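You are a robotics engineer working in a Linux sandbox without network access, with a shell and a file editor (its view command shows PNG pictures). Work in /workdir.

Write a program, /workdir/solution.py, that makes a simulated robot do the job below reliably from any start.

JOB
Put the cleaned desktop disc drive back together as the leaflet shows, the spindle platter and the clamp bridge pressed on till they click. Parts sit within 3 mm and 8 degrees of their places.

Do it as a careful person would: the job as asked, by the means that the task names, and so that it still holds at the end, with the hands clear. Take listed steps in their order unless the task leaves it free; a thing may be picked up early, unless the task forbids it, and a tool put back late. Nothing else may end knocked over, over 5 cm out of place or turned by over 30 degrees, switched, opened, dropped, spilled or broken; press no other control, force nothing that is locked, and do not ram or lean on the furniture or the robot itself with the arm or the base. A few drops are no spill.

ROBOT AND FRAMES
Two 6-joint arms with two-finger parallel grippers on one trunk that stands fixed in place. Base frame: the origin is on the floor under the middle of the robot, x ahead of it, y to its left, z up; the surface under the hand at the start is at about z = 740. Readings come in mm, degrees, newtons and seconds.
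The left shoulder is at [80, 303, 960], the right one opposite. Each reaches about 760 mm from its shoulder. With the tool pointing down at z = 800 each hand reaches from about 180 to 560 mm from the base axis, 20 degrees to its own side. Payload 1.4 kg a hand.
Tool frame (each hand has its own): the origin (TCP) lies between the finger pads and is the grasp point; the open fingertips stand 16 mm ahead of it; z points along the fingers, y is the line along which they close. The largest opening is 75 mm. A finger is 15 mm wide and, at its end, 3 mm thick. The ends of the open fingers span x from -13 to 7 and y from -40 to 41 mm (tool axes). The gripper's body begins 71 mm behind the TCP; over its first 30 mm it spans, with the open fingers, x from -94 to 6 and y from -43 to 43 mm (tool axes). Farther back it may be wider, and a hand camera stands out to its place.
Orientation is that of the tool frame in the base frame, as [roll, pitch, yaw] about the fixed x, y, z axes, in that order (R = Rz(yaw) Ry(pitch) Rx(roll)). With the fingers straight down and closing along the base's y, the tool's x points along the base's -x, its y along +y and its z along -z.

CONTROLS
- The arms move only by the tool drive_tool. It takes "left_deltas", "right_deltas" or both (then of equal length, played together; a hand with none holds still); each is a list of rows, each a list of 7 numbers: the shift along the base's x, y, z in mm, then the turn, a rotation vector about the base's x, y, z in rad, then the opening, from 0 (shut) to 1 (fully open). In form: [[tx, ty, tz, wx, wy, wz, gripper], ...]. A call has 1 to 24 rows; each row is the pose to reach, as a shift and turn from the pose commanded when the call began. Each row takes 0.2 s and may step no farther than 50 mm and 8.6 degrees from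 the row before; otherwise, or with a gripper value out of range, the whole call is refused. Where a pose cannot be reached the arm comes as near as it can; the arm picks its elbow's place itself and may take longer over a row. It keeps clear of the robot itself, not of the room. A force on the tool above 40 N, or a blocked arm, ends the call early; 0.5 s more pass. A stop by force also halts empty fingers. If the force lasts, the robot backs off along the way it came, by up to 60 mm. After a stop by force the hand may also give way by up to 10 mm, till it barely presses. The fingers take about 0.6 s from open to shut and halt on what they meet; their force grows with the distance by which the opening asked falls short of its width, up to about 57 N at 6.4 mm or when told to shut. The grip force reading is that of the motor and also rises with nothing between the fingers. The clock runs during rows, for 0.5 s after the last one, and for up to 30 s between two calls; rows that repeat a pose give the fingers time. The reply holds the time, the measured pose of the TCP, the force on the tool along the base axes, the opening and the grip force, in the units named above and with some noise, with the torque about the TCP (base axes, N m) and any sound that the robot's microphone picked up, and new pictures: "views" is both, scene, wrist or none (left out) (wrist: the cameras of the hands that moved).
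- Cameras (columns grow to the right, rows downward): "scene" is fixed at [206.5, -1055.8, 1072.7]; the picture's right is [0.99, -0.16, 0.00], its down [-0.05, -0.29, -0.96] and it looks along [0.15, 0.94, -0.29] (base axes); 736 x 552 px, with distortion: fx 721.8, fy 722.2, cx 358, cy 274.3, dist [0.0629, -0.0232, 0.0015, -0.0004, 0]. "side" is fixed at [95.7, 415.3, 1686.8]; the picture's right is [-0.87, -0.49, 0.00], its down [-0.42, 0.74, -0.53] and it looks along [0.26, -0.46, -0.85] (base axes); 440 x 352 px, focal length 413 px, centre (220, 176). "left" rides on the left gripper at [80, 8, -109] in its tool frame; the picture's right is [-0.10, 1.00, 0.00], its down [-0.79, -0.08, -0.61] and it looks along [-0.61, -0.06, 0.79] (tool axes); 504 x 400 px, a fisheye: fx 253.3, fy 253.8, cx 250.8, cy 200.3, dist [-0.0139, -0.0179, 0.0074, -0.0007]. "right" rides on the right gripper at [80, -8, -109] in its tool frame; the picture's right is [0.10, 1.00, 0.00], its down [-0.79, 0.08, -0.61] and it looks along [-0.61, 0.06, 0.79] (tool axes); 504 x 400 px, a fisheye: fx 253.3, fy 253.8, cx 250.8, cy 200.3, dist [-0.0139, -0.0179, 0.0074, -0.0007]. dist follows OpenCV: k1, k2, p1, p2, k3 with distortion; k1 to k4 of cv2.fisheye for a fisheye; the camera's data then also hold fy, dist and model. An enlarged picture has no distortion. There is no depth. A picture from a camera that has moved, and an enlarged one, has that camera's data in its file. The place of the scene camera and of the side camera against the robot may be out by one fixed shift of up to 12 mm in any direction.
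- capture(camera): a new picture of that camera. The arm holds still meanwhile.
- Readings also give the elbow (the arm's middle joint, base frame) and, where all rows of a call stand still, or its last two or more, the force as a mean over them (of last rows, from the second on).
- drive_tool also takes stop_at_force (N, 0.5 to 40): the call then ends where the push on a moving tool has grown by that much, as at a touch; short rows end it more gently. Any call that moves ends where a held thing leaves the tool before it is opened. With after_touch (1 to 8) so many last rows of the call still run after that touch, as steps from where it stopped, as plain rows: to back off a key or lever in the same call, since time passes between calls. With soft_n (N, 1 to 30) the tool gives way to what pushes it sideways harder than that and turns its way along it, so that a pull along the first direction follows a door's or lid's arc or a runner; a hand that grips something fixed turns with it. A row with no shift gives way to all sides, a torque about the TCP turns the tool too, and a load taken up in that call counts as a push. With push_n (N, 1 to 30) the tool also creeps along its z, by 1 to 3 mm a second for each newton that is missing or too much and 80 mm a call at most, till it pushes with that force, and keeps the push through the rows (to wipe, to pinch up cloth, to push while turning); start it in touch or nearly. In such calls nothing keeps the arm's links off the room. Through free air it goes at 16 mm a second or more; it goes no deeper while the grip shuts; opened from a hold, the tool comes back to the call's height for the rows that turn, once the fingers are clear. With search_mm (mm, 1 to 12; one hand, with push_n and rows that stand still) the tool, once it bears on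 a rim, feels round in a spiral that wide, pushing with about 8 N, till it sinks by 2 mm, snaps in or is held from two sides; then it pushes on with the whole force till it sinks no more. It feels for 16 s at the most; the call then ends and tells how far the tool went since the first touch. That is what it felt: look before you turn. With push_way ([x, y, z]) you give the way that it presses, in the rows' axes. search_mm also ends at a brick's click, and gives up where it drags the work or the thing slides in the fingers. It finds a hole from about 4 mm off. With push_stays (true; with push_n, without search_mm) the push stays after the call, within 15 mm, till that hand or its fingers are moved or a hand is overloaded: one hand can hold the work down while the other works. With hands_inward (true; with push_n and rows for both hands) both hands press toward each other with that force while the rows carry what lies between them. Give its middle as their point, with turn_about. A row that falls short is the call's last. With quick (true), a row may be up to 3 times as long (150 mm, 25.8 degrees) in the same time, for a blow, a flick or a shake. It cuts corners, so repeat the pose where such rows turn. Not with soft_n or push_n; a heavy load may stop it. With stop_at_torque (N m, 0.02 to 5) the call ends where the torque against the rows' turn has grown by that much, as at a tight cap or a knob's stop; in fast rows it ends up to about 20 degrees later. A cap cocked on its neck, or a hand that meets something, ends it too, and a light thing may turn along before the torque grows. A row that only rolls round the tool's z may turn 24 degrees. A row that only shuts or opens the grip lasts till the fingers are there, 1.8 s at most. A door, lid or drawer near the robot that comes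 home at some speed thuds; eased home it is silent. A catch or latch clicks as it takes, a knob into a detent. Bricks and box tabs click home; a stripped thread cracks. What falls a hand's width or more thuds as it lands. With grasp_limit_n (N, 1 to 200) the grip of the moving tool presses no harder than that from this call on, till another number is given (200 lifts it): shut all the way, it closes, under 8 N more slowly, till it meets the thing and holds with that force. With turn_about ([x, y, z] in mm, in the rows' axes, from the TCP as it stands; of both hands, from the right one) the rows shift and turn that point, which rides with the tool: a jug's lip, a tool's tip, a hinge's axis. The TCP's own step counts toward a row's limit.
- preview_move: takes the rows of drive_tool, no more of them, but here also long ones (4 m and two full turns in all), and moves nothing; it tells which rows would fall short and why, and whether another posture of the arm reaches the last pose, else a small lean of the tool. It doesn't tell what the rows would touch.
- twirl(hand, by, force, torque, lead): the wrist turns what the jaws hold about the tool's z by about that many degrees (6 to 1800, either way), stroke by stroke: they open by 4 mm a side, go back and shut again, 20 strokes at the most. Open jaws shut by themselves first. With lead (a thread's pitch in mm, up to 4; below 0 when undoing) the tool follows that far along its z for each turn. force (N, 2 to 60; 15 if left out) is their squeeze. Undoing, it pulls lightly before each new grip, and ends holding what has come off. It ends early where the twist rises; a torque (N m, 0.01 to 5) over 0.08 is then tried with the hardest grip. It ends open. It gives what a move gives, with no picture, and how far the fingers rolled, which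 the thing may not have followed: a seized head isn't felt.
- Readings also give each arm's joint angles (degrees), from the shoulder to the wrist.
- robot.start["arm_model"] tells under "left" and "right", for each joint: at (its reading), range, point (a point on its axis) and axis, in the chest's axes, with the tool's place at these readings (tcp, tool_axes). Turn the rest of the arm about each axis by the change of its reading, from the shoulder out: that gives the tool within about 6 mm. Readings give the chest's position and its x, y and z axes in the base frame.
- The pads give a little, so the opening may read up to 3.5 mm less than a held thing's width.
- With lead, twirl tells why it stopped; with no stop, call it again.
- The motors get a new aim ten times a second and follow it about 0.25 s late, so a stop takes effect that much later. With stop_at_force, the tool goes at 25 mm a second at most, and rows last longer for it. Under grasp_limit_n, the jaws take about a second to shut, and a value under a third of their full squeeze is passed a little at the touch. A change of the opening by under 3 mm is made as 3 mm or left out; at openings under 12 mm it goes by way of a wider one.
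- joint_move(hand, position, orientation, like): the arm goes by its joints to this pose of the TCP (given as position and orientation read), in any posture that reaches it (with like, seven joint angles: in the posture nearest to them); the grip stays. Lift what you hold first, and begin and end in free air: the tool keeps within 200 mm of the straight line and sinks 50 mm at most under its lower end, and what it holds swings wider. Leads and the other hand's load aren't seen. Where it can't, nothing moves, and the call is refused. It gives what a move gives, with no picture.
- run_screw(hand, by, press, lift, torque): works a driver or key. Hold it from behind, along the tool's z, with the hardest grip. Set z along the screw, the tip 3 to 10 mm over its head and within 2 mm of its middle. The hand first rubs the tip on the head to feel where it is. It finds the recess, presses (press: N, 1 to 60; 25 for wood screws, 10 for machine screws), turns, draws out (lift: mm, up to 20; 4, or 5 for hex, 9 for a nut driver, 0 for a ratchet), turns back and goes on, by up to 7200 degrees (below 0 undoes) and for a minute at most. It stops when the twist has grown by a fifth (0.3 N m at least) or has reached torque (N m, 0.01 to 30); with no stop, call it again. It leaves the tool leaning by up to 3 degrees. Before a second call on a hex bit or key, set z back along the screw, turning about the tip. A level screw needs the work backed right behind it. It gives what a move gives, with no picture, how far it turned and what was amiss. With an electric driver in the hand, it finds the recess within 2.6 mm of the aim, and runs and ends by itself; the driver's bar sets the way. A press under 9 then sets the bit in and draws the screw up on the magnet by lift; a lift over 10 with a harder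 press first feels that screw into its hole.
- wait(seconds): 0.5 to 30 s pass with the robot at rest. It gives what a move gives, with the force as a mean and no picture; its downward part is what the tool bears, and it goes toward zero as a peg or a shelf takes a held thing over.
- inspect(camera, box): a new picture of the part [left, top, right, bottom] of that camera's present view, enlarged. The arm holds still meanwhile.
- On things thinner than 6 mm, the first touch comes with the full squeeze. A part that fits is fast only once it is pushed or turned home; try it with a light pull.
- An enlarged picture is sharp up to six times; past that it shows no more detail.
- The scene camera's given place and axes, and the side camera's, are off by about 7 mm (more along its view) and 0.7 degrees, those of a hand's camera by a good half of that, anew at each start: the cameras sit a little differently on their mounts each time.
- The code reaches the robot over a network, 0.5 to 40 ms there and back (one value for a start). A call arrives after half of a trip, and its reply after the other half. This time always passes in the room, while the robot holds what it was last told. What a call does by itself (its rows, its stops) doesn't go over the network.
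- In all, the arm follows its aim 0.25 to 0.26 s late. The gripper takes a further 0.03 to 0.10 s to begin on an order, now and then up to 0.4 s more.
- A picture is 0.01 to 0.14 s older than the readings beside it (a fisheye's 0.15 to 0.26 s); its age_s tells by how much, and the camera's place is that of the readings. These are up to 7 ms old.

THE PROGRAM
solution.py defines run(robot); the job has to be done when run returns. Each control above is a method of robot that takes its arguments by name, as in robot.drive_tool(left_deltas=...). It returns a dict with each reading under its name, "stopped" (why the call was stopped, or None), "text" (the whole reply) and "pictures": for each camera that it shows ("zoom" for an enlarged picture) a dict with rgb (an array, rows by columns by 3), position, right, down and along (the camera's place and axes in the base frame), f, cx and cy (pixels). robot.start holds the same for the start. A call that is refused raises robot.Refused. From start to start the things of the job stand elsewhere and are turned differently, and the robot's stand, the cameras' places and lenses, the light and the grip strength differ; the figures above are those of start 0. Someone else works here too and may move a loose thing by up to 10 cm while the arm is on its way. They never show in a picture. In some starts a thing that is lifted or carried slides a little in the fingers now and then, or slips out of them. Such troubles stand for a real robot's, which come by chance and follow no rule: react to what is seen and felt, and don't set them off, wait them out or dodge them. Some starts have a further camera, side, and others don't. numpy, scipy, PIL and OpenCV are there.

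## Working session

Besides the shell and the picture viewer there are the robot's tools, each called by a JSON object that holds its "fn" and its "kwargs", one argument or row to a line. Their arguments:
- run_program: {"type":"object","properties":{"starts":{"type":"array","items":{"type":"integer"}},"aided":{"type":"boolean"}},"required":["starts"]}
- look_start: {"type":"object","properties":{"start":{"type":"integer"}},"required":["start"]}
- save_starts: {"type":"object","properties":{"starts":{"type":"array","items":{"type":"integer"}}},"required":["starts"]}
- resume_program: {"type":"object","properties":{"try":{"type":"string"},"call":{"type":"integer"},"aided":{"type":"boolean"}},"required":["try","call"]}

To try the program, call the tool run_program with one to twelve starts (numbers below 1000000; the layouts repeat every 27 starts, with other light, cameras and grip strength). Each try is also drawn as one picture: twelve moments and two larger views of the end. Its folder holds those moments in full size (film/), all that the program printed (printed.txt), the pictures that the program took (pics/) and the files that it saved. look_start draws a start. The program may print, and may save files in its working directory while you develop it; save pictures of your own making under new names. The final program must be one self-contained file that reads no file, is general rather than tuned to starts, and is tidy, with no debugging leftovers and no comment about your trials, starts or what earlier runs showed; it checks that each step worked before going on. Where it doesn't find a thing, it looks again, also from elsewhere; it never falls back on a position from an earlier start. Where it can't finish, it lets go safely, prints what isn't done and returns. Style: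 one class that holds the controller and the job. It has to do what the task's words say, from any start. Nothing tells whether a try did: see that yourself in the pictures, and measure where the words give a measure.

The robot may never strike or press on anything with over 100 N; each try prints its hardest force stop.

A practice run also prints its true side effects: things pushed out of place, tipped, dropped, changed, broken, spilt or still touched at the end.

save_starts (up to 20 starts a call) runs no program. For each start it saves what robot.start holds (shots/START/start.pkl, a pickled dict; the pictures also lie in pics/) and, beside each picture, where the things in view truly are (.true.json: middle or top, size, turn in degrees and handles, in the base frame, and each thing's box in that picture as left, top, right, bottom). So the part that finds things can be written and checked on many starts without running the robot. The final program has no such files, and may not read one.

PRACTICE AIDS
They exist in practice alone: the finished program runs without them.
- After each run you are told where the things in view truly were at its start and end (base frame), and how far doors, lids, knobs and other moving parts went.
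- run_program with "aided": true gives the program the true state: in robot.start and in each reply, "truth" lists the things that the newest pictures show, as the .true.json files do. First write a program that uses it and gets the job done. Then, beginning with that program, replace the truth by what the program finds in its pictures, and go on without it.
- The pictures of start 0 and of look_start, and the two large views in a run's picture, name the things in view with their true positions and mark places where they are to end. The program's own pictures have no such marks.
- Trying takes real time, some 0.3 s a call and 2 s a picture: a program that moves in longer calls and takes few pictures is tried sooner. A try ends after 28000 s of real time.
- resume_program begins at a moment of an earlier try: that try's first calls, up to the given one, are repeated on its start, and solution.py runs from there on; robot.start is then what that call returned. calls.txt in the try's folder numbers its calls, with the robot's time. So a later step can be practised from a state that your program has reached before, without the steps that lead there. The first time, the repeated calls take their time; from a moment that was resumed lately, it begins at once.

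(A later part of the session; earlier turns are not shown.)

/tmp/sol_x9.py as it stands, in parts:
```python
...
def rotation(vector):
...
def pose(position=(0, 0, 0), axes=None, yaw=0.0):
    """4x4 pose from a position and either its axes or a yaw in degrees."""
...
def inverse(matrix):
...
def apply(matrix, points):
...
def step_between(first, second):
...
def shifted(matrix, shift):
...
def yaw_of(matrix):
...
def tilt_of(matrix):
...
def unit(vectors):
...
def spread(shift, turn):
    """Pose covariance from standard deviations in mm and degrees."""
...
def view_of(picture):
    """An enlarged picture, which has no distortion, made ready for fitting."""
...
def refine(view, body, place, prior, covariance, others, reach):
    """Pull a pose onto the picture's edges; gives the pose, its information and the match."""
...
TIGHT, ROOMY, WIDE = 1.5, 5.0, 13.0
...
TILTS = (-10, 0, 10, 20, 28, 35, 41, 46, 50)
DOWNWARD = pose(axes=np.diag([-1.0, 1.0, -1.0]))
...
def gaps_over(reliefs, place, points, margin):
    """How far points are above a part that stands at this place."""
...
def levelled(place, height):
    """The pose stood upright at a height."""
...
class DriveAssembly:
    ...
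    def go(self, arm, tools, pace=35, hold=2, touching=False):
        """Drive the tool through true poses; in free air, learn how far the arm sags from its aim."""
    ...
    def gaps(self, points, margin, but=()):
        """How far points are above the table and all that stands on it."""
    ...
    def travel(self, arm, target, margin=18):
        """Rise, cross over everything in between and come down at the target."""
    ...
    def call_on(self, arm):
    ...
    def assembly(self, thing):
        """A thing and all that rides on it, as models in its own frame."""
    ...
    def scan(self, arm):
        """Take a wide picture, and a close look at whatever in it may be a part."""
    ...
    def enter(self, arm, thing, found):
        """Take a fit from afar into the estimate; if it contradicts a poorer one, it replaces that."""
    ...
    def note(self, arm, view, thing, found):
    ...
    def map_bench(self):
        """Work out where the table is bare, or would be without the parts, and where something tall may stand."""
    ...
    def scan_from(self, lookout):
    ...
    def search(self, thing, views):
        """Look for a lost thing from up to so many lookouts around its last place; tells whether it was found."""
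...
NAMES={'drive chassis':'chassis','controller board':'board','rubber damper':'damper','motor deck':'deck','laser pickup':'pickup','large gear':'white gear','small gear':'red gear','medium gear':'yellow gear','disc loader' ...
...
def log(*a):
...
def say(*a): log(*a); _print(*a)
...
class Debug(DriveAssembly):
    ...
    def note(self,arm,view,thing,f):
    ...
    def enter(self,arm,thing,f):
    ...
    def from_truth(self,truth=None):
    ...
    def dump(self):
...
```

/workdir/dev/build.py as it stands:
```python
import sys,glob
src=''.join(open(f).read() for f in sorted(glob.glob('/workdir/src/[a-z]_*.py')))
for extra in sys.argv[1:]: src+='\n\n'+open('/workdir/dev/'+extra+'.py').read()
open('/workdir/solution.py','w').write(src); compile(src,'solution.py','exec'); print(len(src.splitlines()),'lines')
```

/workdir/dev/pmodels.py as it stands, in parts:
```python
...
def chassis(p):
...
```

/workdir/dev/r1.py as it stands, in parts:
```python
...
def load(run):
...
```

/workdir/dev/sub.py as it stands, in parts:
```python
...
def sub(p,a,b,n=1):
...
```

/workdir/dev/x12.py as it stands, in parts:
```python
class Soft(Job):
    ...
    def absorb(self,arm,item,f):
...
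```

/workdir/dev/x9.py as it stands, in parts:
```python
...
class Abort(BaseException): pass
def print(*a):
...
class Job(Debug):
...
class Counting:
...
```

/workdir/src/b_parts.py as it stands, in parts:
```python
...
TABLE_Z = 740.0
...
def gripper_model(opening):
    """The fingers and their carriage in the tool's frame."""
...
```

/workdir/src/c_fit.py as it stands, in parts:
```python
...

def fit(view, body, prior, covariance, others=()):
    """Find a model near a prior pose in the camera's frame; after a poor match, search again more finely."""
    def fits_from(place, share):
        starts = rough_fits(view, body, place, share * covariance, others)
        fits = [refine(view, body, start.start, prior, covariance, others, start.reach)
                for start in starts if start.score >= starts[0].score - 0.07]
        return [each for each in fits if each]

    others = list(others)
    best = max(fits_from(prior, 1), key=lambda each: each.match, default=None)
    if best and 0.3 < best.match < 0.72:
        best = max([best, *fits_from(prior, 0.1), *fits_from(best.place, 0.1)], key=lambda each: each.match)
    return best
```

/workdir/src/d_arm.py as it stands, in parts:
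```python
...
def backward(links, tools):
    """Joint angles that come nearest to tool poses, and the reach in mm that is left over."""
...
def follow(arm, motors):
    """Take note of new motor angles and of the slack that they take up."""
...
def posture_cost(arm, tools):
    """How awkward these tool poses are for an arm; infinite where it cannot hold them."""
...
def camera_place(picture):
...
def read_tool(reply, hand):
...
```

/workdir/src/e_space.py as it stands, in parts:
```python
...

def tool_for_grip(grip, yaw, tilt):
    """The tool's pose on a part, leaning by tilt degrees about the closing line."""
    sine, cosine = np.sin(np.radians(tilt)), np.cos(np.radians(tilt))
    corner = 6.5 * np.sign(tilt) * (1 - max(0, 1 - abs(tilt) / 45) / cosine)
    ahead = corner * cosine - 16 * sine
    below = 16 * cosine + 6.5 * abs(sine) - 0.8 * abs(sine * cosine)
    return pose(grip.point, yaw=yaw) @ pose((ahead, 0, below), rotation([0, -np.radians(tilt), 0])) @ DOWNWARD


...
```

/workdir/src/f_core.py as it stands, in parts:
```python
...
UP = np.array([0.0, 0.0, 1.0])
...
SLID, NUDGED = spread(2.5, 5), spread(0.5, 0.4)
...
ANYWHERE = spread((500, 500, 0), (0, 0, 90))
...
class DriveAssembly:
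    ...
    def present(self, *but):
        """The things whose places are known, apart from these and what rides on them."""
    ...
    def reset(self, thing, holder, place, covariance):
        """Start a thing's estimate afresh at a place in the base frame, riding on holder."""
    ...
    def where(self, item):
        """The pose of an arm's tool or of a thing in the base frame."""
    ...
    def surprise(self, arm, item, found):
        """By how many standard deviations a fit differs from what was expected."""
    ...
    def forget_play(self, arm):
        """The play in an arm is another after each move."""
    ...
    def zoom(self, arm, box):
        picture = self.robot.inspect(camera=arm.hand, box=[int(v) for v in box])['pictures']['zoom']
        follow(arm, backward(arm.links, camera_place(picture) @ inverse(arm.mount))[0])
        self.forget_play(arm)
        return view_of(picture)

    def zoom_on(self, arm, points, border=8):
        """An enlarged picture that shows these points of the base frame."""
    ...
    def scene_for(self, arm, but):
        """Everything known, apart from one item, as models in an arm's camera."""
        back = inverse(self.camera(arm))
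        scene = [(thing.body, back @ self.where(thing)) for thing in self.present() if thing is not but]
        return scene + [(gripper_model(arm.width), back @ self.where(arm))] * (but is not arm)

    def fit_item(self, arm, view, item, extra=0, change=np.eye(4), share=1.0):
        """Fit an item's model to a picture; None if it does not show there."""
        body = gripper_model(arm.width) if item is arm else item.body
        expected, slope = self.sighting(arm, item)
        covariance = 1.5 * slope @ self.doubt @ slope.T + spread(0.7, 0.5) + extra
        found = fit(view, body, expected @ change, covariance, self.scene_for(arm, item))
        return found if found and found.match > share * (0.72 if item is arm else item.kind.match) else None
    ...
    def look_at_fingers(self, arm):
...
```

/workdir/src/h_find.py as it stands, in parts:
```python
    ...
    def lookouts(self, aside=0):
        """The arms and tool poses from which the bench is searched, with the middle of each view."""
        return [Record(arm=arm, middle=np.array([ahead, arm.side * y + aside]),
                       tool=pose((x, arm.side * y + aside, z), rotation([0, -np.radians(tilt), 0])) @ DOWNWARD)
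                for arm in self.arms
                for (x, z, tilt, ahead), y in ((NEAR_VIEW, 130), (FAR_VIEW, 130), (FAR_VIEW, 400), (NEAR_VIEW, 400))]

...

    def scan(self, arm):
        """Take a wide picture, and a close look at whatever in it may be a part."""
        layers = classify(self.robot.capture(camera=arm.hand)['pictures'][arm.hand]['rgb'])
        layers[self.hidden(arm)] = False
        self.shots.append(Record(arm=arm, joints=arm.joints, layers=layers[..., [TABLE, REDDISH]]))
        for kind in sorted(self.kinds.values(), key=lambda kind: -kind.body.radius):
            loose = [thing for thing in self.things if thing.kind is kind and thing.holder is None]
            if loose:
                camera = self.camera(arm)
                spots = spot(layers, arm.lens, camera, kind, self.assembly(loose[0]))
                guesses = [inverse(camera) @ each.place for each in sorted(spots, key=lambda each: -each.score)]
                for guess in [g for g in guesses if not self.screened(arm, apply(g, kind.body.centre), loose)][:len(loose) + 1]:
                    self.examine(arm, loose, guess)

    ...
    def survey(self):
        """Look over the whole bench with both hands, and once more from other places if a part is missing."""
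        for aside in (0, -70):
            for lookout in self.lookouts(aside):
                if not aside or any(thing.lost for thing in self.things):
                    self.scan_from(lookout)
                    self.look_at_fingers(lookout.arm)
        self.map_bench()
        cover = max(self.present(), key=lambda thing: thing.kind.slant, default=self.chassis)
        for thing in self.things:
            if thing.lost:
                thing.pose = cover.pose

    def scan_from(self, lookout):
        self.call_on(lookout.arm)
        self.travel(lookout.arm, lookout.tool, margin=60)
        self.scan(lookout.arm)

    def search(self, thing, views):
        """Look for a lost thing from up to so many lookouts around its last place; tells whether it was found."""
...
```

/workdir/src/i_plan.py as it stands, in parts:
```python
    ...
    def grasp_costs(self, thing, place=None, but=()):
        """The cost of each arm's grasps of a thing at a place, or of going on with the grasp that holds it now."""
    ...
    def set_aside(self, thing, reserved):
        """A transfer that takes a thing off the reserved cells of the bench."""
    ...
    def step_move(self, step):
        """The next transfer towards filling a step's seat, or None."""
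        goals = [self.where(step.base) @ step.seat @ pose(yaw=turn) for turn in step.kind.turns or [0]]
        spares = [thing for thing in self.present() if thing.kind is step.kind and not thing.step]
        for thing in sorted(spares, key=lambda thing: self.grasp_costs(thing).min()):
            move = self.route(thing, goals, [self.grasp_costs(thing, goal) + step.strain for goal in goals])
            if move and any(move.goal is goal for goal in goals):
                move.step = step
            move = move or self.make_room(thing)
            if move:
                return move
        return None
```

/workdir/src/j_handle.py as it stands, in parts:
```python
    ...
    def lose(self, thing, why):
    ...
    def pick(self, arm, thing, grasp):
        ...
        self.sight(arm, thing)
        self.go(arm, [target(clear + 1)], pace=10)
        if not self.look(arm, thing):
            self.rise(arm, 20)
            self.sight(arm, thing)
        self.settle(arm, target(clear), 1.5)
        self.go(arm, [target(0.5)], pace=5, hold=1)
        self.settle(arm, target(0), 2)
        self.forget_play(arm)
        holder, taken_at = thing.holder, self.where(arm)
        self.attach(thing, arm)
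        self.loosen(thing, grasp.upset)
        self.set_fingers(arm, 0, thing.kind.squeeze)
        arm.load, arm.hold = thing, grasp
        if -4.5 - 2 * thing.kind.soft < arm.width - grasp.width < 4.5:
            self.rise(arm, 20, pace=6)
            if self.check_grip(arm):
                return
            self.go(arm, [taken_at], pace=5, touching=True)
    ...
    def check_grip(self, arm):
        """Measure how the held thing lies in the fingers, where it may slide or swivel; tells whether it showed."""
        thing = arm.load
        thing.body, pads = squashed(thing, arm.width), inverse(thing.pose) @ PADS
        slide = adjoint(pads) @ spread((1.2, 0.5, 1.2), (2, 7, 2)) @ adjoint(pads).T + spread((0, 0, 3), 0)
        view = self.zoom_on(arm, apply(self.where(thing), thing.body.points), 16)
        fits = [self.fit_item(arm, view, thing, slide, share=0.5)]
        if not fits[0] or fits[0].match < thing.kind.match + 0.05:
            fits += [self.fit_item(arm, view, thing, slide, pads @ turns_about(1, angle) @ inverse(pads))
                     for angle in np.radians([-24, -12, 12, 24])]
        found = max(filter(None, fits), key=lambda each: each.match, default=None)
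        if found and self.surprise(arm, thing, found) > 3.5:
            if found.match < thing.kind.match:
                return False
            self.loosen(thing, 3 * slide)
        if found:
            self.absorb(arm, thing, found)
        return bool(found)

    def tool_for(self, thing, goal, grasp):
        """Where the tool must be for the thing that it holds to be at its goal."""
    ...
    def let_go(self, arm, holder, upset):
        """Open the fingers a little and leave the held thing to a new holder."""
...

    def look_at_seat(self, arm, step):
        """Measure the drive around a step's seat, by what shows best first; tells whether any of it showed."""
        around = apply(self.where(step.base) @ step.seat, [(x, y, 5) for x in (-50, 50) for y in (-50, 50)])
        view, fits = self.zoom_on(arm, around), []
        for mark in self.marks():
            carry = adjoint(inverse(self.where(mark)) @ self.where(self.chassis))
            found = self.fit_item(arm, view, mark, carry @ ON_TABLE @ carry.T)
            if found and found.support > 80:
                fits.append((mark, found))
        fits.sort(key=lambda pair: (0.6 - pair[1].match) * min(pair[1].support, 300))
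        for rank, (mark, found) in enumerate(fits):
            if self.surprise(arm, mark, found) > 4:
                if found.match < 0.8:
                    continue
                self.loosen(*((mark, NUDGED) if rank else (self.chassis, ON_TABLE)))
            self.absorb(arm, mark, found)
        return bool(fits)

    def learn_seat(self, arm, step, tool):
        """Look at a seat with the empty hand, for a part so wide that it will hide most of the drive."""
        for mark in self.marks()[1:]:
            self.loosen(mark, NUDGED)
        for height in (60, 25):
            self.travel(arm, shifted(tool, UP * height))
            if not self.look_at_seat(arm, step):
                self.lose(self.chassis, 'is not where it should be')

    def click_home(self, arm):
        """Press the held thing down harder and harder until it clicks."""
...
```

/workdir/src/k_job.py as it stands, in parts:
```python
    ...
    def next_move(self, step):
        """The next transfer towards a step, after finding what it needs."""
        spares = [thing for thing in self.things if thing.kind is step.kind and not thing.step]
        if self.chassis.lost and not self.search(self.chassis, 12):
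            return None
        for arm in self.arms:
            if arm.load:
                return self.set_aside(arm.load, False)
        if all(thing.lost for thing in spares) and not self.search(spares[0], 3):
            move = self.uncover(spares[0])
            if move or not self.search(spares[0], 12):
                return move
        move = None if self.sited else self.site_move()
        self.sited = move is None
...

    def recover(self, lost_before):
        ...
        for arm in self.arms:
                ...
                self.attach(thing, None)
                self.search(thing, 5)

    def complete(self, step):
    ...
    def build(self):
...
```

View /workdir/view/a.png

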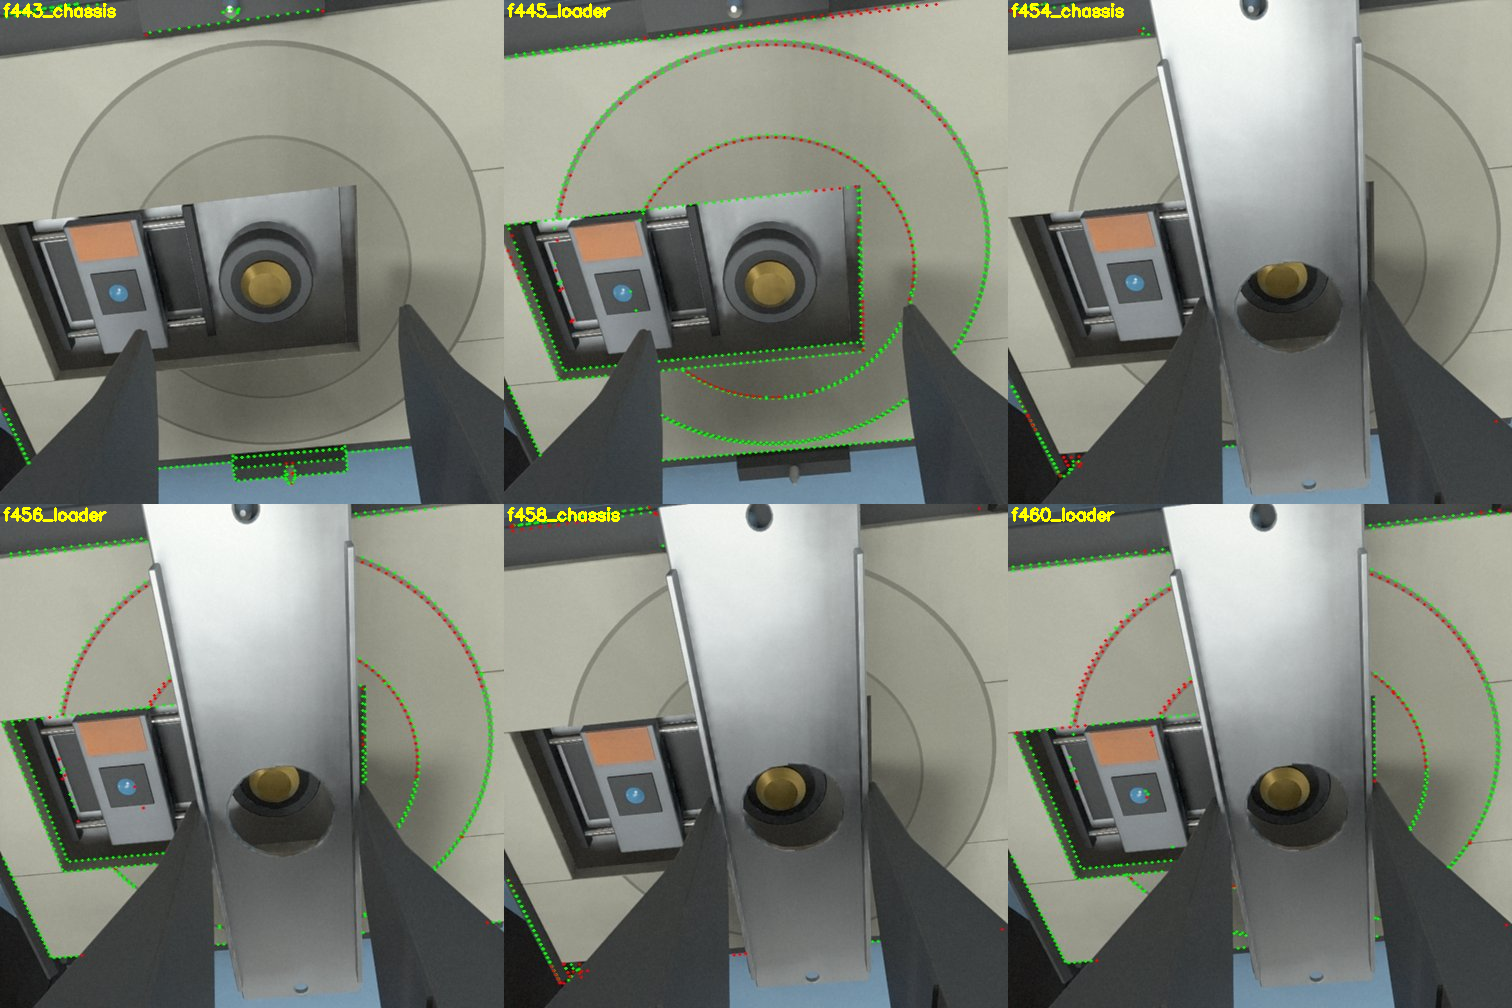

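```bash
cd /workdir; for s in 28 45 36; do echo "--- $s"; grep -n -B14 -A3 'SLIP' runs/029_start$s/log.txt | cut -c1-210; done; echo; grep -n 'SLI' runs/02[4-9]_start*/log.txt runs/03*_start*/log.txt | cut -c1-130
```

```text
--- 28
264-   f188 r board m=0.97 n=109 s=0.5 [-0.2  0.3  0. ] [ 0.1 -0.   0.1]
265-  offset [   0.     1.6    3.2    0.1    0.6 -119.4] [0.5, 0.1, 1.6]
266-   f189 r chassis m=0.89 n=418 s=0.9 [0.3 0.5 0.3] [ 0.1 -0.   0.1]
267-   f190 r board m=0.99 n=167 s=1.0 [0.1 0.7 0.7] [ 0.3 -0.1  0.1]
268-   f191 r damper m=0.96 n=176 s=1.1 [ 1.5  1.  -2.6] [ 0.4 -0.7  0. ]
269-  seated damper [   0.2    0.2    1.2   -0.3   -0.2 -119.4]
270-== damper R-10 w13 SEAT [0.4] t=333 real 576 call 335
271-   f192 r damper m=0.94 n=194 s=0.9 [-1.5  0.1  0.8] [0.  0.2 0. ]
272-   f193 r damper m=0.92 n=212 s=0.3 [-0.2  0.1  0.2] [ 0.   0.1 -0. ]
273-  shut w 10.5 F 7.6
274-  shut w 8.3 F 25.2
275-  shut w 11.8 F 2.7
276-   f194 r damper m=0.84 n=187 s=0.9 [-0.3  0.   2.6] [-0.2 -0.8 -0.1]
277-  picked w 11.8 F 2.6 [ 0.2  0.1 -0.5] [-0.   0.1  0. ]
278:  SLIP damper at [ 386.6 -123.2  792. ]
279-f194 Setback: the damper has slipped out of the fingers.
280-   f195 r chassis spot s=0.9 m=0.89 n=877 at [415.2 -44.7 740.4]
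281-   f196 r loader spot s=0.7 m=0.91 n=273 at [551.4 180.  747.9]
--- 45
352-   f206 r damper m=0.96 n=151 s=1.7 [ 1.9  2.  -0.6] [-0.2 -0.1 -0. ]
353-   f207 r damper m=0.91 n=129 s=1.2 [-0.2  0.6  0.1] [0.7 0.2 0. ]
354-  shut w 11.7 F 2.8
355-   f208 r damper m=0.86 n=158 s=1.3 [-1.6 -1.1 -0.1] [-0.3 -0.3 -0.1]
356-  picked w 11.7 F 3.4 [ 0.  -0.4  1.5] [ 0.2 -0.5  0.1]
357-   f209 r chassis m=0.94 n=753 s=0.9 [ 1.3 -0.9 -0. ] [-0.  0.  0.]
358-   f210 r board m=0.98 n=114 s=1.0 [ 1.2 -1.  -0.1] [-0.   0.2 -0.1]
359-   f211 r damper m=0.89 n=160 s=0.2 [ 0.  -0.2 -0.2] [-0.4 -0.2  0.1]
360-   f212 r damper m=0.90 n=158 s=0.2 [ 0.1 -0.2 -0.2] [-0.4 -0.2 -0.1]
361-   f213 r chassis m=0.94 n=743 s=0.6 [0.3 0.2 0. ] [ 0.1  0.  -0.1]
362-   f214 r board m=0.98 n=99 s=1.0 [ 0.3  0.2 -0.2] [ 0.   0.3 -0.2]
363-  offset [   1.     1.5   25.5   -0.4    0.4 -131.3] [0.1, 1.2, 0.3]
364-  glide [ 0.8 -0.3  6.3]
365-  glide [0.8 0.7 5.9]
366:  SLIP damper at [ 404.4 -102.1  764. ]
367-f214 Setback: the damper has slipped out of the fingers.
368-   f215 r chassis spot s=0.3 m=0.90 n=880 at [432.9 -68.8 740.2]
369-   f216 r loader spot s=0.7 m=0.92 n=349 at [496.1 114.1 747.8]
--- 36
240-   f152 l chassis m=0.93 n=816 s=1.1 [-0.2  2.4  1.4] [ 0.5 -0.2 -0.1]
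241-   f153 l board m=0.96 n=246 s=1.0 [-0.3  2.6  1.4] [ 0.3 -0.1 -0.1]
242-   f154 l damper m=0.81 n=147 s=1.3 [ 2.8 -1.1 -1.1] [ 2.6 -1.2  0.5]
243-   f155 l damper m=0.81 n=147 s=1.3 [ 2.8 -1.1 -1.2] [ 2.3 -1.1  0.6]
244-   f156 l chassis m=0.95 n=817 s=0.8 [ 0.1 -0.2 -0.5] [-0.  -0.1 -0.1]
245-   f157 l board m=0.97 n=244 s=0.9 [-0.  -0.  -0.6] [-0.2 -0.1 -0. ]
246-  offset [   0.5   -1.7   25.2    0.    -0.7 -178.9] [-0.1, 0.2, 1.0]
247-  glide [ 0.2 -0.9  7.8]
248-  glide [-0.2  0.3  5.8]
249-  glide [-0.7  0.9  1. ]
250-  glide [ 0.6 -0.4  1.7]
251-  glide [ 0.5 -0.4  0.8]
252-  glide [ 1.7 -0.7 -0.2]
253-  glide [ 2.  -0.9 -0.6]
254:  SLIP damper at [428.3  33.6 759.2]
255-f157 Setback: the damper has slipped out of the fingers.
256-   f158 l chassis spot s=1.0 m=0.94 n=928 at [400.2  -1.5 740.5]
257-   f159 l loader spot s=0.6 m=0.87 n=263 at [417.  293.5 747. ]

runs/027_start12/log.txt:181:  SLID damper [0.5 0.3 4.1] [ 0.7  0.  -0. ]
runs/027_start26/log.txt:176:  SLIP damper at [ 260.  -221.3  760. ]
runs/029_start26/log.txt:528:  SLID loader [ 0.1  1.  -3.4] [ 4.1 -0.6 -0.1]
runs/029_start26/log.txt:610:  SLID clamp [0.3 1.3 3.2] [-0.2 -0.1 -0. ]
runs/029_start28/log.txt:239:  SLID damper [1.5 1.2 3.9] [0.4 0.3 0. ]
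runs/029_start28/log.txt:278:  SLIP damper at [ 386.6 -123.2  792. ]
runs/029_start31/log.txt:201:  SLIP damper at [ 660.9 -299.8  752.3]
runs/029_start35/log.txt:811:  SLID bridge [-0.3  0.1  0.3] [0.2 4.3 0. ]
runs/029_start36/log.txt:254:  SLIP damper at [428.3  33.6 759.2]
runs/029_start38/log.txt:310:  SLID damper [0.8 0.7 4.1] [-0.1  0.4 -0. ]
runs/029_start40/log.txt:255:  SLID damper [ 0.3 -0.9  3.6] [-0.2 -0.2  0. ]
runs/029_start40/log.txt:407:  SLIP deck at [ 437.4 -527.   761.6]
runs/029_start45/log.txt:366:  SLIP damper at [ 404.4 -102.1  764. ]
```

```bash
cd /workdir; export OMP_NUM_THREADS=1 OPENBLAS_NUM_THREADS=1; cat > /tmp/a.py <<'E'
import re,numpy as np
np.set_printoptions(precision=1,suppress=True,linewidth=200)
for s in (12,45):
    L=[l for l in open(f'/workdir/runs/032_start{s}/log.txt')]
    R=[]
    for l in L:
        m=re.match(r'\s+~ (\w+) \[(.*?)\] \[(.*?)\]',l)
        if m: R.append((m[1],np.array(m[2].split(),float),np.array(m[3].split(),float)))
        elif l.startswith('=='): R.append((l[:30],None,None))
    for a,b,c in zip(R,R[1:],R[2:]):
        if b[0].startswith('=='): print(b[0])
        if b[0]=='send' and c[0]=='zoom' and a[1] is not None: print('move',(b[2]-a[2]).astype(int),'drift',(c[2]-b[2]).astype(int),c[1]-b[1])
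E
python3 /tmp/a.py | cut -c1-150
```

```text
move [-4018  2447 -4982  2544  -217  -331] drift [  6   6 -11   7  -1   3] [0.  0.4 0.1]
move [ 95 167 -88 -82 110 235] drift [ 6  0  2 -4  4 -4] [ 0.5  0.2 -0.1]
move [ -2  70 -36  17 -33 -28] drift [  6  -7  21 -14   2   4] [ 0.2 -0.3 -0.3]
move [  3   0 -24  25  -4  -6] drift [ 8  1 -4  6  4  4] [ 0.  -0.1  0. ]
== damper R-10 w13 SEAT [1.2] 
move [-221  237 -165 -147  -65  595] drift [  6  27 -65  23   6  10] [-0.1  2.3  0.5]
move [  -6    0  344 -313   -9   18] drift [  4  36 -78  28   1   1] [-0.9  1.8  0.2]
move [ -12   74 -139  117   -4  -10] drift [  3  37 -79  29   1   4] [-0.9  1.7  0.3]
move [ 13   7 -16  16 -12   1] drift [  6  18 -44  12   0   4] [-0.7  1.3  0.4]
== damper R20 w13 SEAT [1.8] t
move [-2178 -1984  3323  -492  1671  5413] drift [ 10   7 -20  10  -3   6] [0.3 0.5 0. ]
move [ -28  116   52 -152   12    9] drift [  8  14 -31  14  -1   3] [-0.5  0.8  0.2]
move [0 0 0 0 0 0] drift [ 10  16 -30  10  -1  12] [-0.5  0.9  0. ]
move [  3  18 -55  55   0  17] drift [  9  11 -23   6   0   5] [-0.4  0.7  0. ]
== damper R28 w13 SEAT [2.1] t
move [ -453 -2183  3536   256  3049  7163] drift [  7  18 -38  15  -2   0] [-0.3  0.8  0.1]
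move [ -19  129   25 -171  -20  -38] drift [  8  20 -32  17  -3   9] [-0.3  0.9 -0.2]
move [  3  36 -39  19  19  -8] drift [ 11   9 -10  -1   2   5] [-0.2  0.5 -0.3]
move [  0 -13  21 -27   3   0] drift [ 12  18 -31  16   0  10] [-0.3  0.8 -0.2]
move [-4504  3697 -7584  3924  -471  -617] drift [ -1  17 -12  -1   0  -3] [-0.5  0.  -0.9]
move [ 96  76  73 -93  90  60] drift [ -1   2   9 -14  -5  -3] [ 0.   0.2 -0.3]
move [  11   58 -104   73   20   23] drift [  1   4  13 -21   0   0] [-0.1  0.  -0.8]
move [  6   7 -18   0   8  14] drift [  0   2  14 -19  -5   1] [ 0.   0.  -0.8]
== damper R28 w13 SEAT [2.8] t
move [  894  4625 -8939  4940 -1581 -3325] drift [ -4  28 -37  12  -1 -13] [-0.3  0.4 -0.7]
move [ -83   -1  159 -138  -31    8] drift [-2 14 -7 -9  5 -5] [-0.5  0.2 -0.7]
move [ 10  -5  10 -10  22   1] drift [ -5  21 -27   4  -4 -12] [-0.5  0.4 -0.6]
move [  1  10 -32  22   0   1] drift [ -3   9   3 -19   0  -6] [-0.3  0.2 -0.9]
== damper R28 w13 SEAT [1.8] t
move [-3081  1710 -3757  2566  1862  3729] drift [ 10  -9  38 -29  -9   9] [ 0.2 -0.7 -0.4]
move [ 29  66  56 -79  16  21] drift [  8  -1  27 -21  -9  16] [ 1.   0.3 -1.2]
move [  12   71 -135  108   25    6] drift [  8   6  19 -24  -7  13] [ 0.3  0.  -1.4]
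move [-3 -8 -3  3  9  4] drift [  9  14  -4  -5 -10   9] [ 0.2  0.  -1. ]
== damper R10 w13 SEAT [0.3] t
move [-1241  2796 -5661  2952   375  2285] drift [  2 -10  31 -19 -15  -2] [ 0.4 -0.4 -0.3]
move [  57   -2  245 -286   16  -11] drift [  6  -2   9  -5 -14   5] [ 0.8  0.3 -0.2]
move [  2 -12  42 -32  -7 -38] drift [  1  -1  12 -12 -14  -3] [ 0.4  0.2 -0.3]
move [ -2 -14  17 -15  -6   7] drift [  5  -3  23 -19  -9  -1] [ 0.5 -0.2 -0.7]
```

```bash
cd /workdir; export OMP_NUM_THREADS=1 OPENBLAS_NUM_THREADS=1; cat > dev/x14.py <<'E'
def run(robot):
    j=Debug(robot); out=[]
    strip=lambda p:{k:v for k,v in p.items() if k!='rgb'}
    for arm in j.arms:
        j.call_on(arm)
        for x,y,z,yaw,tilt in [(400,200,900,0,0),(400,200,900,50,0),(400,200,900,95,0),(400,200,900,-50,0),(400,200,900,-95,0),(520,200,900,0,30),(520,100,900,0,0),(520,400,930,0,40),(300,400,950,0,0)]:
            T=pose((x,arm.side*y,z),yaw=yaw)@pose(axes=rotation([0,-np.radians(tilt),0]))@DOWNWARD
            j.go(arm,[T]); r0=j.reply
            z1=robot.inspect(camera=arm.hand,box=[200,150,300,250])
            c=robot.capture(camera=arm.hand)
            d=robot.drive_tool(**{arm.hand+'_deltas':[[0,0,0,0,0,0,1]]},views='wrist')
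            z2=robot.inspect(camera=arm.hand,box=[200,150,300,250])
            out.append(dict(hand=arm.hand,r0={k:v for k,v in r0.items() if k!='pictures'},z1=strip(z1['pictures']['zoom']),c=strip(c['pictures'][arm.hand]),ckeys={k:v for k,v in c.items() if k!='pictures'},d={k:v for k,v in d.items() if k!='pictures'},dp=strip(d['pictures'][arm.hand]),z2=strip(z2['pictures']['zoom'])))
    pickle.dump((out,{k:v for k,v in robot.start.items() if k!='pictures'},{k:strip(p) for k,p in robot.start['pictures'].items()}),open('cam.pkl','wb'))
E
python3 dev/build.py debug x14
```

```text
1937 lines
```

{"fn": "run_program", "kwargs": {
  "starts": [12],
  "aided": true
}}

```text
start 12: the program ran to its end; ended at 70 s after 91 calls; force stops 0; side effects: none; picture: runs/033_start12/film.png
truly, at the start (base frame, mm): drive chassis middle [503.0, -100.0, 762.0], turned -92.0 degrees; controller board middle [627.0, -314.0, 753.0], turned -93.0 degrees; rubber damper middle [464.0, -401.0, 744.0], turned 28.0 degrees; rubber damper middle [623.0, -190.0, 744.0], turned 57.0 degrees; rubber damper middle [618.0, -240.0, 744.0], turned -133.0 degrees; rubber damper middle [313.0, -371.0, 744.0], turned 28.0 degrees; motor deck middle [507.0, -274.0, 758.0], turned 106.0 degrees; laser pickup middle [384.0, -538.0, 745.0], turned -40.0 degrees; large gear middle [350.0, -299.0, 747.0], turned -123.0 degrees; small gear middle [567.0, -502.0, 747.0], turned -166.0 degrees; medium gear middle [287.0, -196.0, 747.0], turned 168.0 degrees; disc loader middle [352.0, 93.0, 746.0], turned 178.0 degrees; clamp disc middle [373.0, -37.0, 746.0], turned 55.0 degrees; spindle platter middle [365.0, -442.0, 745.0], turned -119.0 degrees; clamp bridge middle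 [438.0, 275.0, 753.0], turned -8.0 degrees; antistatic pad middle [493.0, 100.0, 747.0], turned -90.0 degrees
truly, at the end (base frame, mm): drive chassis middle [503.0, -100.0, 762.0], turned -92.0 degrees; controller board middle [627.0, -314.0, 753.0], turned -93.0 degrees; rubber damper middle [464.0, -401.0, 744.0], turned 28.0 degrees; rubber damper middle [623.0, -190.0, 744.0], turned 57.0 degrees; rubber damper middle [618.0, -240.0, 744.0], turned -133.0 degrees; rubber damper middle [313.0, -371.0, 744.0], turned 28.0 degrees; motor deck middle [507.0, -274.0, 758.0], turned 106.0 degrees; laser pickup middle [384.0, -538.0, 745.0], turned -40.0 degrees; large gear middle [350.0, -299.0, 747.0], turned -123.0 degrees; small gear middle [567.0, -502.0, 747.0], turned -166.0 degrees; medium gear middle [287.0, -196.0, 747.0], turned 168.0 degrees; disc loader middle [352.0, 93.0, 746.0], turned 178.0 degrees; clamp disc middle [373.0, -37.0, 746.0], turned 55.0 degrees; spindle platter middle [365.0, -442.0, 745.0], turned -119.0 degrees; clamp bridge middle [438.0, 275.0, 753.0], turned -8.0 degrees; antistatic pad middle [438.0, 275.0, 744.0], turned -98.0 degrees
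```

```bash
cd /workdir; export OMP_NUM_THREADS=1 OPENBLAS_NUM_THREADS=1; cat dev/env.py; cat > /tmp/a.py <<'E'
exec(open('/workdir/dev/env.py').read())
import pickle
np.set_printoptions(precision=2,suppress=True,linewidth=200)
out,st,sp=pickle.load(open('/workdir/runs/033_start12/cam.pkl','rb'))
print(out[0]['ckeys'].keys(), out[0]['z1'])
def F(e): return '%s %s'%(e[:3],np.degrees(e[3:]))
for h in('left','right'):
    M=inverse(read_tool(st,h))@camera_place(sp[h]); print(h,M[:3,3],st[h+'_position'])
    for o in out:
        if o['hand']!=h: continue
        T=read_tool(o['r0'],h); D=read_tool(o['d'],h)
        print(np.round(T[:3,3]),round(yaw_of(T)),'z1',F(step_between(T,camera_place(o['z1'])@inverse(M))),'| d',F(step_between(D,camera_place(o['dp'])@inverse(M))),'| base',(camera_place(o['dp'])@inverse(M))[:3,3]-D[:3,3], '| z2-dp',F(step_between(camera_place(o['dp']),camera_place(o['z2']))))
E
python3 /tmp/a.py
```

```text
import os,glob
exec(compile(''.join(open(f).read() for f in sorted(glob.glob('/workdir/src/[a-z]_*.py'))),'src','exec'))
exec(open('/workdir/dev/vis.py').read())
np.set_printoptions(precision=2,suppress=True,linewidth=190)
NAMES={'drive chassis':'chassis','controller board':'board','rubber damper':'damper','motor deck':'deck','laser pickup':'pickup','large gear':'white gear','small gear':'red gear','medium gear':'yellow gear','disc loader':'loader','clamp disc':'clamp','spindle platter':'platter','clamp bridge':'bridge'}
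dict_keys(['stopped', 'text', 'taken', 'truth']) {'position': array([ 321.2,  207.7, 1009.7]), 'right': array([0.09, 1.  , 0.01]), 'down': array([ 0.79, -0.07,  0.61]), 'along': array([ 0.61, -0.05, -0.79]), 'f': 1240.5, 'cx': 256.1, 'cy': 253.4, 'age_s': 0.18}
left [  80.15    6.48 -109.58] [272.8, 14.0, 961.7]
[401. 203. 900.] -179 z1 [ 0.09 -0.15  0.04] [0.04 0.01 0.08] | d [ 0.08 -0.15  0.03] [0.04 0.   0.07] | base [-0.08 -0.15 -0.03] | z2-dp [0. 0. 0.] [0. 0. 0.]
[400. 200. 902.] -130 z1 [0.68 0.26 0.31] [ 0.02 -0.08  0.04] | d [0.68 0.26 0.3 ] [ 0.02 -0.08  0.03] | base [-0.64 -0.35 -0.31] | z2-dp [0. 0. 0.] [0. 0. 0.]
[400. 200. 899.] -85 z1 [1.24 1.56 0.15] [ 0.07 -0.06  0.07] | d [1.09 1.52 0.18] [ 0.12 -0.04 -0.01] | base [-1.42 -1.22 -0.18] | z2-dp [0. 0. 0.] [ 0. -0. -0.]
[400. 198. 900.] 130 z1 [-1.09  0.15 -0.08] [0.02 0.03 0.09] | d [-1.08  0.29 -0.08] [ 0.01  0.04 -0.01] | base [ 0.92 -0.64  0.08] | z2-dp [0. 0. 0.] [0. 0. 0.]
[400. 199. 900.] 85 z1 [-1.34  1.25  0.13] [ 0.07 -0.01 -0.02] | d [-1.34  1.24  0.13] [ 0.07 -0.01 -0.01] | base [ 1.1  -1.45 -0.13] | z2-dp [0. 0. 0.] [0. 0. 0.]
[520. 201. 897.] -180 z1 [ 0.01 -0.12  0.38] [-0.02 -0.05  0.01] | d [-0.03 -0.12  0.51] [-0.02 -0.06  0.01] | base [ 0.28 -0.12 -0.43] | z2-dp [0. 0. 0.] [0. 0. 0.]
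[515. 100. 887.] -180 z1 [0.37 0.23 0.55] [0.03 0.01 0.01] | d [-0.03  0.25  0.23] [ 0.08 -0.02  0.05] | base [ 0.06  0.24 -0.23] | z2-dp [0. 0. 0.] [0. 0. 0.]
[517. 402. 928.] -180 z1 [ 0.11 -0.06  0.22] [-0.01 -0.04  0.06] | d [ 0.09 -0.05  0.21] [-0.01 -0.05  0.06] | base [ 0.06 -0.05 -0.22] | z2-dp [0. 0. 0.] [0. 0. 0.]
[304. 401. 954.] -180 z1 [0.02 0.1  0.23] [0.06 0.01 0.01] | d [0.02 0.2  0.23] [0.06 0.01 0.01] | base [-0.02  0.2  -0.23] | z2-dp [0. 0. 0.] [0. 0. 0.]
right [  79.39   -7.46 -108.93] [273.3, -284.4, 1026.4]
[ 400. -199.  898.] 180 z1 [ 0.16  0.15 -0.2 ] [0.08 0.   0.01] | d [ 0.16  0.15 -0.2 ] [0.08 0.   0.01] | base [-0.16  0.15  0.2 ] | z2-dp [0. 0. 0.] [0. 0. 0.]
[ 400. -200.  903.] -130 z1 [-0.26 -0.83 -0.31] [0.03 0.01 0.02] | d [-0.26 -0.83 -0.31] [0.03 0.01 0.02] | base [ 0.81 -0.33  0.32] | z2-dp [0. 0. 0.] [0. 0. 0.]
[ 399. -199.  899.] -85 z1 [ 0.42 -1.21 -0.4 ] [ 0.06 -0.01  0.02] | d [ 0.42 -1.2  -0.4 ] [ 0.05 -0.01  0.01] | base [ 1.23 -0.31  0.4 ] | z2-dp [0. 0. 0.] [0. 0. 0.]
[ 402. -201.  900.] 130 z1 [ 0.59  0.28 -0.24] [0.12 0.09 0.04] | d [ 0.52  0.2  -0.23] [0.03 0.09 0.05] | base [-0.18  0.53  0.23] | z2-dp [0. 0. 0.] [0. 0. 0.]
[ 400. -200.  901.] 85 z1 [ 1.37 -0.02 -0.1 ] [ 0.14  0.04 -0.01] | d [ 1.37 -0.01 -0.1 ] [ 0.14  0.04 -0.01] | base [0.1  1.37 0.09] | z2-dp [0. 0. 0.] [-0.  0. -0.]
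[ 519. -197.  899.] -180 z1 [ 0.28 -0.08 -0.07] [-0.01  0.01  0.05] | d [ 0.27 -0.01 -0.08] [0.09 0.   0.07] | base [-0.27 -0.01 -0.06] | z2-dp [0. 0. 0.] [0. 0. 0.]
[ 514. -100.  881.] -180 z1 [-0.22 -0.26 -0.48] [ 0.07 -0.03  0.04] | d [-0.25 -0.26 -0.51] [0.06 0.06 0.04] | base [ 0.2  -0.28  0.52] | z2-dp [0. 0. 0.] [0. 0. 0.]
[ 522. -402.  936.] 180 z1 [ 0.02 -0.12 -0.11] [-0.02 -0.    0.07] | d [ 0.02 -0.12 -0.1 ] [-0.02  0.    0.07] | base [-0.08 -0.12  0.06] | z2-dp [0. 0. 0.] [0. 0. 0.]
[ 300. -402.  949.] 180 z1 [-0.25 -0.09 -0.3 ] [ 0.07  0.06 -0.01] | d [-0.25 -0.09 -0.2 ] [ 0.07  0.06 -0.01] | base [ 0.25 -0.09  0.2 ] | z2-dp [0. 0. 0.] [0. 0. 0.]
```

```bash
cd /workdir; export OMP_NUM_THREADS=1 OPENBLAS_NUM_THREADS=1; cp -r src src_old_6; cat dev/sub.py
cat > /tmp/e.py <<'E'
exec(open('/workdir/dev/sub.py').read())
sub('f_core','''        follow(arm, backward(arm.links, camera_place(picture) @ inverse(arm.mount))[0])
        self.forget_play(arm)
        return view_of(picture)
''','''        self.forget_play(arm)
        return view_of(picture)
''')
sub('h_find','''    def scan(self, arm):
        """Take a wide picture, and a close look at whatever in it may be a part."""
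''','''    def scan(self, lookout, kinds):
        """Take a wide picture from a lookout, and a close look at whatever in it may be a part of these kinds."""
        arm = lookout.arm
        self.call_on(arm)
        self.travel(arm, lookout.tool, margin=60)
''')
sub('h_find','for kind in sorted(self.kinds.values(), key=lambda kind: -kind.body.radius):','for kind in sorted(kinds, key=lambda kind: -kind.body.radius):')
sub('h_find','''        back = inverse(self.camera(arm))
        around = [(other.kind.body, back @ self.where(other)) for other in self.present(thing)]
        around.append((gripper_model(arm.width), back @ self.where(arm)))
        fits = [fit(view, kind.body, guess, vague, around + [(body, guess @ place) for body, place in self.assembly(thing)[1:]])
                for guess in guesses]
        found = max((each for each in fits if each), key=lambda each: each.match, default=None)
        self.note(arm, view, thing, found)
        if found and found.match > max(kind.match, 0.65):
            self.enter(arm, thing, found)
''','''        found = best_of(self.fits_from(arm, view, thing, guesses, vague))
        self.note(arm, view, thing, found)
        if found and found.match > max(kind.match, 0.65):
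            self.enter(arm, thing, found)

    def fits_from(self, arm, view, thing, guesses, doubt):
        """Fits of a thing that start from guesses at its pose in an arm's camera."""
        back, riders = inverse(self.camera(arm)), self.assembly(thing)[1:]
        around = [(other.kind.body, back @ self.where(other)) for other in self.present(thing)]
        around.append((gripper_model(arm.width), back @ self.where(arm)))
        fits = [fit(view, thing.kind.body, guess, doubt, around + [(body, guess @ place) for body, place in riders])
                for guess in guesses]
        return [each for each in fits if each]
''')
sub('h_find','''                    self.scan_from(lookout)
                    self.look_at_fingers''','''                    self.scan(lookout, self.kinds.values())
                    self.look_at_fingers''')
sub('h_find','''    def scan_from(self, lookout):
        self.call_on(lookout.arm)
        self.travel(lookout.arm, lookout.tool, margin=60)
        self.scan(lookout.arm)

''','')
sub('h_find','''                self.scan_from(lookout)
        self.map_bench()
        return not thing.lost
''','''                self.scan(lookout, [thing.kind])
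        self.map_bench()
        return not thing.lost

    def search_nearby(self, thing):
        """Look down from up to three sides on the place where a thing went missing; tells whether it was found."""
        above = np.r_[self.where(thing)[:2, 3], TABLE_Z + 110 + thing.kind.body.radius / 2]
        for yaw in (0, 70, -70):
            lookouts = [Record(arm=arm, tool=pose(above, yaw=yaw) @ leaning(-1.5 * tilt, 0, tilt))
                        for tilt in TILTS[1:] for arm in self.arms]
            costs = [posture_cost(each.arm, each.tool) + each.tool[2, 2] * 8 for each in lookouts]
            if thing.lost and np.isfinite(min(costs)):
                self.scan(lookouts[np.argmin(costs)], [thing.kind])
                if thing.lost:
                    self.comb(lookouts[np.argmin(costs)].arm, thing)
        return not thing.lost

    def lying_at(self, thing, place):
        """A thing's pose if it lay level at a place, on the table or on what stands there."""
        place = levelled(place, TABLE_Z)
        points = apply(place, (thing.kind.body.points[:, None] * np.outer([0.3, 0.7], [1, 1, 0])).reshape(-1, 3))
        return shifted(place, -UP * np.percentile(self.gaps(points, TIGHT, [thing]), 35))

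    def comb(self, arm, thing):
        """Try a thing's model all around its last place, where it may have fallen on something."""
        kind, last, camera = thing.kind, self.where(thing), self.camera(arm)
        pitch = 5 + 0.5 * kind.body.radius
        steps = np.arange(-round(55 / pitch), round(55 / pitch) + 1) * pitch
        places = np.array([self.lying_at(thing, shifted(last, (x, y, 0)) @ pose(yaw=yaw)) for x in steps for y in steps
                           for yaw in ((-25, 0, 25) if kind.turns else [0]) if np.hypot(x, y) < 58 + pitch / 2])
        view = self.zoom_on(arm, np.vstack([apply(place, kind.body.points) for place in places]))
        twins = [self.where(other) for other in self.present() if other.kind is kind]
        fits = self.fits_from(arm, view, thing, inverse(camera) @ places, spread((0.3 * pitch, 0.3 * pitch, 5), (8, 8, 7)))
        found = best_of(each for each in fits if each.support > 25 and all(
            np.linalg.norm((camera @ each.place - twin)[:2, 3]) > kind.body.radius for twin in twins))
        self.note(arm, view, thing, found)
        if found and found.match > max(kind.match, 0.65):
            place = self.lying_at(thing, camera @ found.place)
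            in_drive = gaps_over(self.chassis.kind.reliefs, self.where(self.chassis), place[:3, 3], WIDE) < 100
            for lie in (spread((0, 0, 0.7), (1, 1, 0)), spread((0, 0, 8), (15, 15, 0))):
                self.reset(thing, self.chassis if in_drive and thing is not self.chassis else None, place, ANYWHERE + lie)
                if self.surprise(arm, thing, found) < 3.5:
                    break
            self.absorb(arm, thing, found)
            thing.lost = False
''')
sub('h_find','''                       tool=pose((x, arm.side * y + aside, z), rotation([0, -np.radians(tilt), 0])) @ DOWNWARD)''',
'''                       tool=pose((0, arm.side * y + aside, 0)) @ leaning(x, z, tilt))''')
sub('e_space','''def tool_for_grip(grip, yaw, tilt):''','''def leaning(x, z, tilt):
    """A tool pose with the fingers down, and turned towards +x by tilt degrees."""
    return pose((x, 0, z), rotation([0, -np.radians(tilt), 0])) @ DOWNWARD


def tool_for_grip(grip, yaw, tilt):''')
sub('e_space','pose((ahead, 0, below), rotation([0, -np.radians(tilt), 0])) @ DOWNWARD','leaning(ahead, below, tilt)')
sub('c_fit','''def fit(view, body, prior, covariance, others=()):''','''def best_of(fits):
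    return max(filter(None, fits), key=lambda each: each.match, default=None)


def fit(view, body, prior, covariance, others=()):''')
sub('c_fit','''        fits = [refine(view, body, start.start, prior, covariance, others, start.reach)
                for start in starts if start.score >= starts[0].score - 0.07]
        return [each for each in fits if each]
''','''        return [refine(view, body, start.start, prior, covariance, others, start.reach)
                for start in starts if start.score >= starts[0].score - 0.07]
''')
sub('c_fit','best = max(fits_from(prior, 1), key=lambda each: each.match, default=None)','best = best_of(fits_from(prior, 1))')
sub('c_fit','best = max([best, *fits_from(prior, 0.1), *fits_from(best.place, 0.1)], key=lambda each: each.match)','best = best_of([best, *fits_from(prior, 0.1), *fits_from(best.place, 0.1)])')
sub('j_handle','found = max(filter(None, fits), key=lambda each: each.match, default=None)','found = best_of(fits)')
sub('j_handle','''    def look_at_seat(self, arm, step):''','''    def look_at_seat(self, arm, step, aside=0):''')
sub('j_handle','''[(x, y, 5) for x in (-50, 50) for y in (-50, 50)])''','''[(x + aside, y, 5) for x in (-50, 50) for y in (-50, 50)])''')
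sub('j_handle','''                if found.match < 0.8:
                    continue
''','''                if found.match < 0.8 or rank and mark is self.chassis:
                    continue
''')
sub('j_handle','''            if not self.look_at_seat(arm, step):
                self.lose(self.chassis, 'is not where it should be')

    def click_home''','''            if not any([self.look_at_seat(arm, step, aside) for aside in (-45, 45)]):
                self.lose(self.chassis, 'is not where it should be')

    def click_home''')
sub('k_job','''                self.search(thing, 5)
''','''                if not self.search_nearby(thing):
                    self.search(thing, 5)
''')
sub('k_job','''                return self.set_aside(arm.load, False)
''','''                return self.set_aside(arm.load, False)
        for thing in self.present(*spares):
            if thing.holder and not thing.step:
                return self.set_aside(thing, False)
''')
sub('i_plan','key=lambda thing: self.grasp_costs(thing).min()):','key=lambda thing: (not thing.holder, self.grasp_costs(thing).min())):')
E
python3 /tmp/e.py; python3 dev/build.py debug x9; python3 -c "
from types import SimpleNamespace as R
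print(bool(R()))"
```

```text
def _p(p): return '/workdir/'+(p if '/' in p else 'src/'+p+'.py')
def sub(p,a,b,n=1):
    p=_p(p); s=open(p).read(); assert a in s,(p,a); open(p,'w').write(s.replace(a,b,n))
def cut(p,a,b,new):
    p=_p(p); s=open(p).read(); i=s.index(a); k=s.index(b,i) if b else len(s); open(p,'w').write(s[:i]+new+s[k:])
2035 lines
True
```

```bash
cd /workdir; export OMP_NUM_THREADS=1 OPENBLAS_NUM_THREADS=1; cat > dev/x15.py <<'E'
class Drop(Job):
    dropped=set()
    def insert(self,arm,thing,step,turn,grasp):
        key=id(step)
        if key not in Drop.dropped:
            Drop.dropped.add(key); rng=np.random.default_rng(len(Drop.dropped)+int(self.robot.start['left_position'][0]*10))
            goal=self.where(step.base)@step.seat@turn
            to=self.where(thing)[:3,3]-goal[:3,3]; to[2]=0
            d=unit(to)*rng.uniform(5,60)
            self.travel(arm,shifted(self.tool_for(thing,goal,grasp),UP*(step.kind.entry+20+thing.body.radius/5)+d))
            log('  DROP',thing.kind.name,self.where(thing)[:3,3])
            w=arm.width; self.let_go(arm,None,SLID); thing.pose=shifted(thing.pose,np.r_[rng.normal(0,12,2),0])
            self.lose(thing,'was dropped')
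        super().insert(arm,thing,step,turn,grasp)
    def survey(self):
        self.from_truth(); self.bare[:]=True
        for arm in self.arms: self.look_at_fingers(arm)
    def map_bench(self): pass
    def search_nearby(self,thing):
        t=time.process_time(); r=super().search_nearby(thing); W=self.where(thing)
        say(' nearby',thing.kind.name,r,W[:3,3],'tilt %.0f'%tilt_of(W),'in' if thing.holder else '','cpu %.0f'%(time.process_time()-t))
        log([ (t['name'],t['centre'],t['tilt']) for t in self.robot.capture(camera='scene')['truth'] if NAMES.get(t['name'])==thing.kind.name])
        return r
STATES=False
Job.most=40
def print(*a):
    if str(a[0]).startswith(('Setback','Not fit','The drive')) and 'was dropped' not in a[0]:
        say('f%03d'%Debug.count,str(a[0])[:110])
        Job.setbacks+=1
        if Job.setbacks>6 or 'does not go in' in a[0]: raise Abort()
    else: log(*a)
def run(robot):
    j=Drop(Counting(robot))
    try: j.build()
    except Abort: pass
    finally: say('moves',Job.moves,'plunges',Job.feels,'real %.0f cpu %.0f'%(time.time()-Debug.t0,time.process_time()))
E
python3 dev/build.py debug x9 x15
```

```text
2073 lines
```

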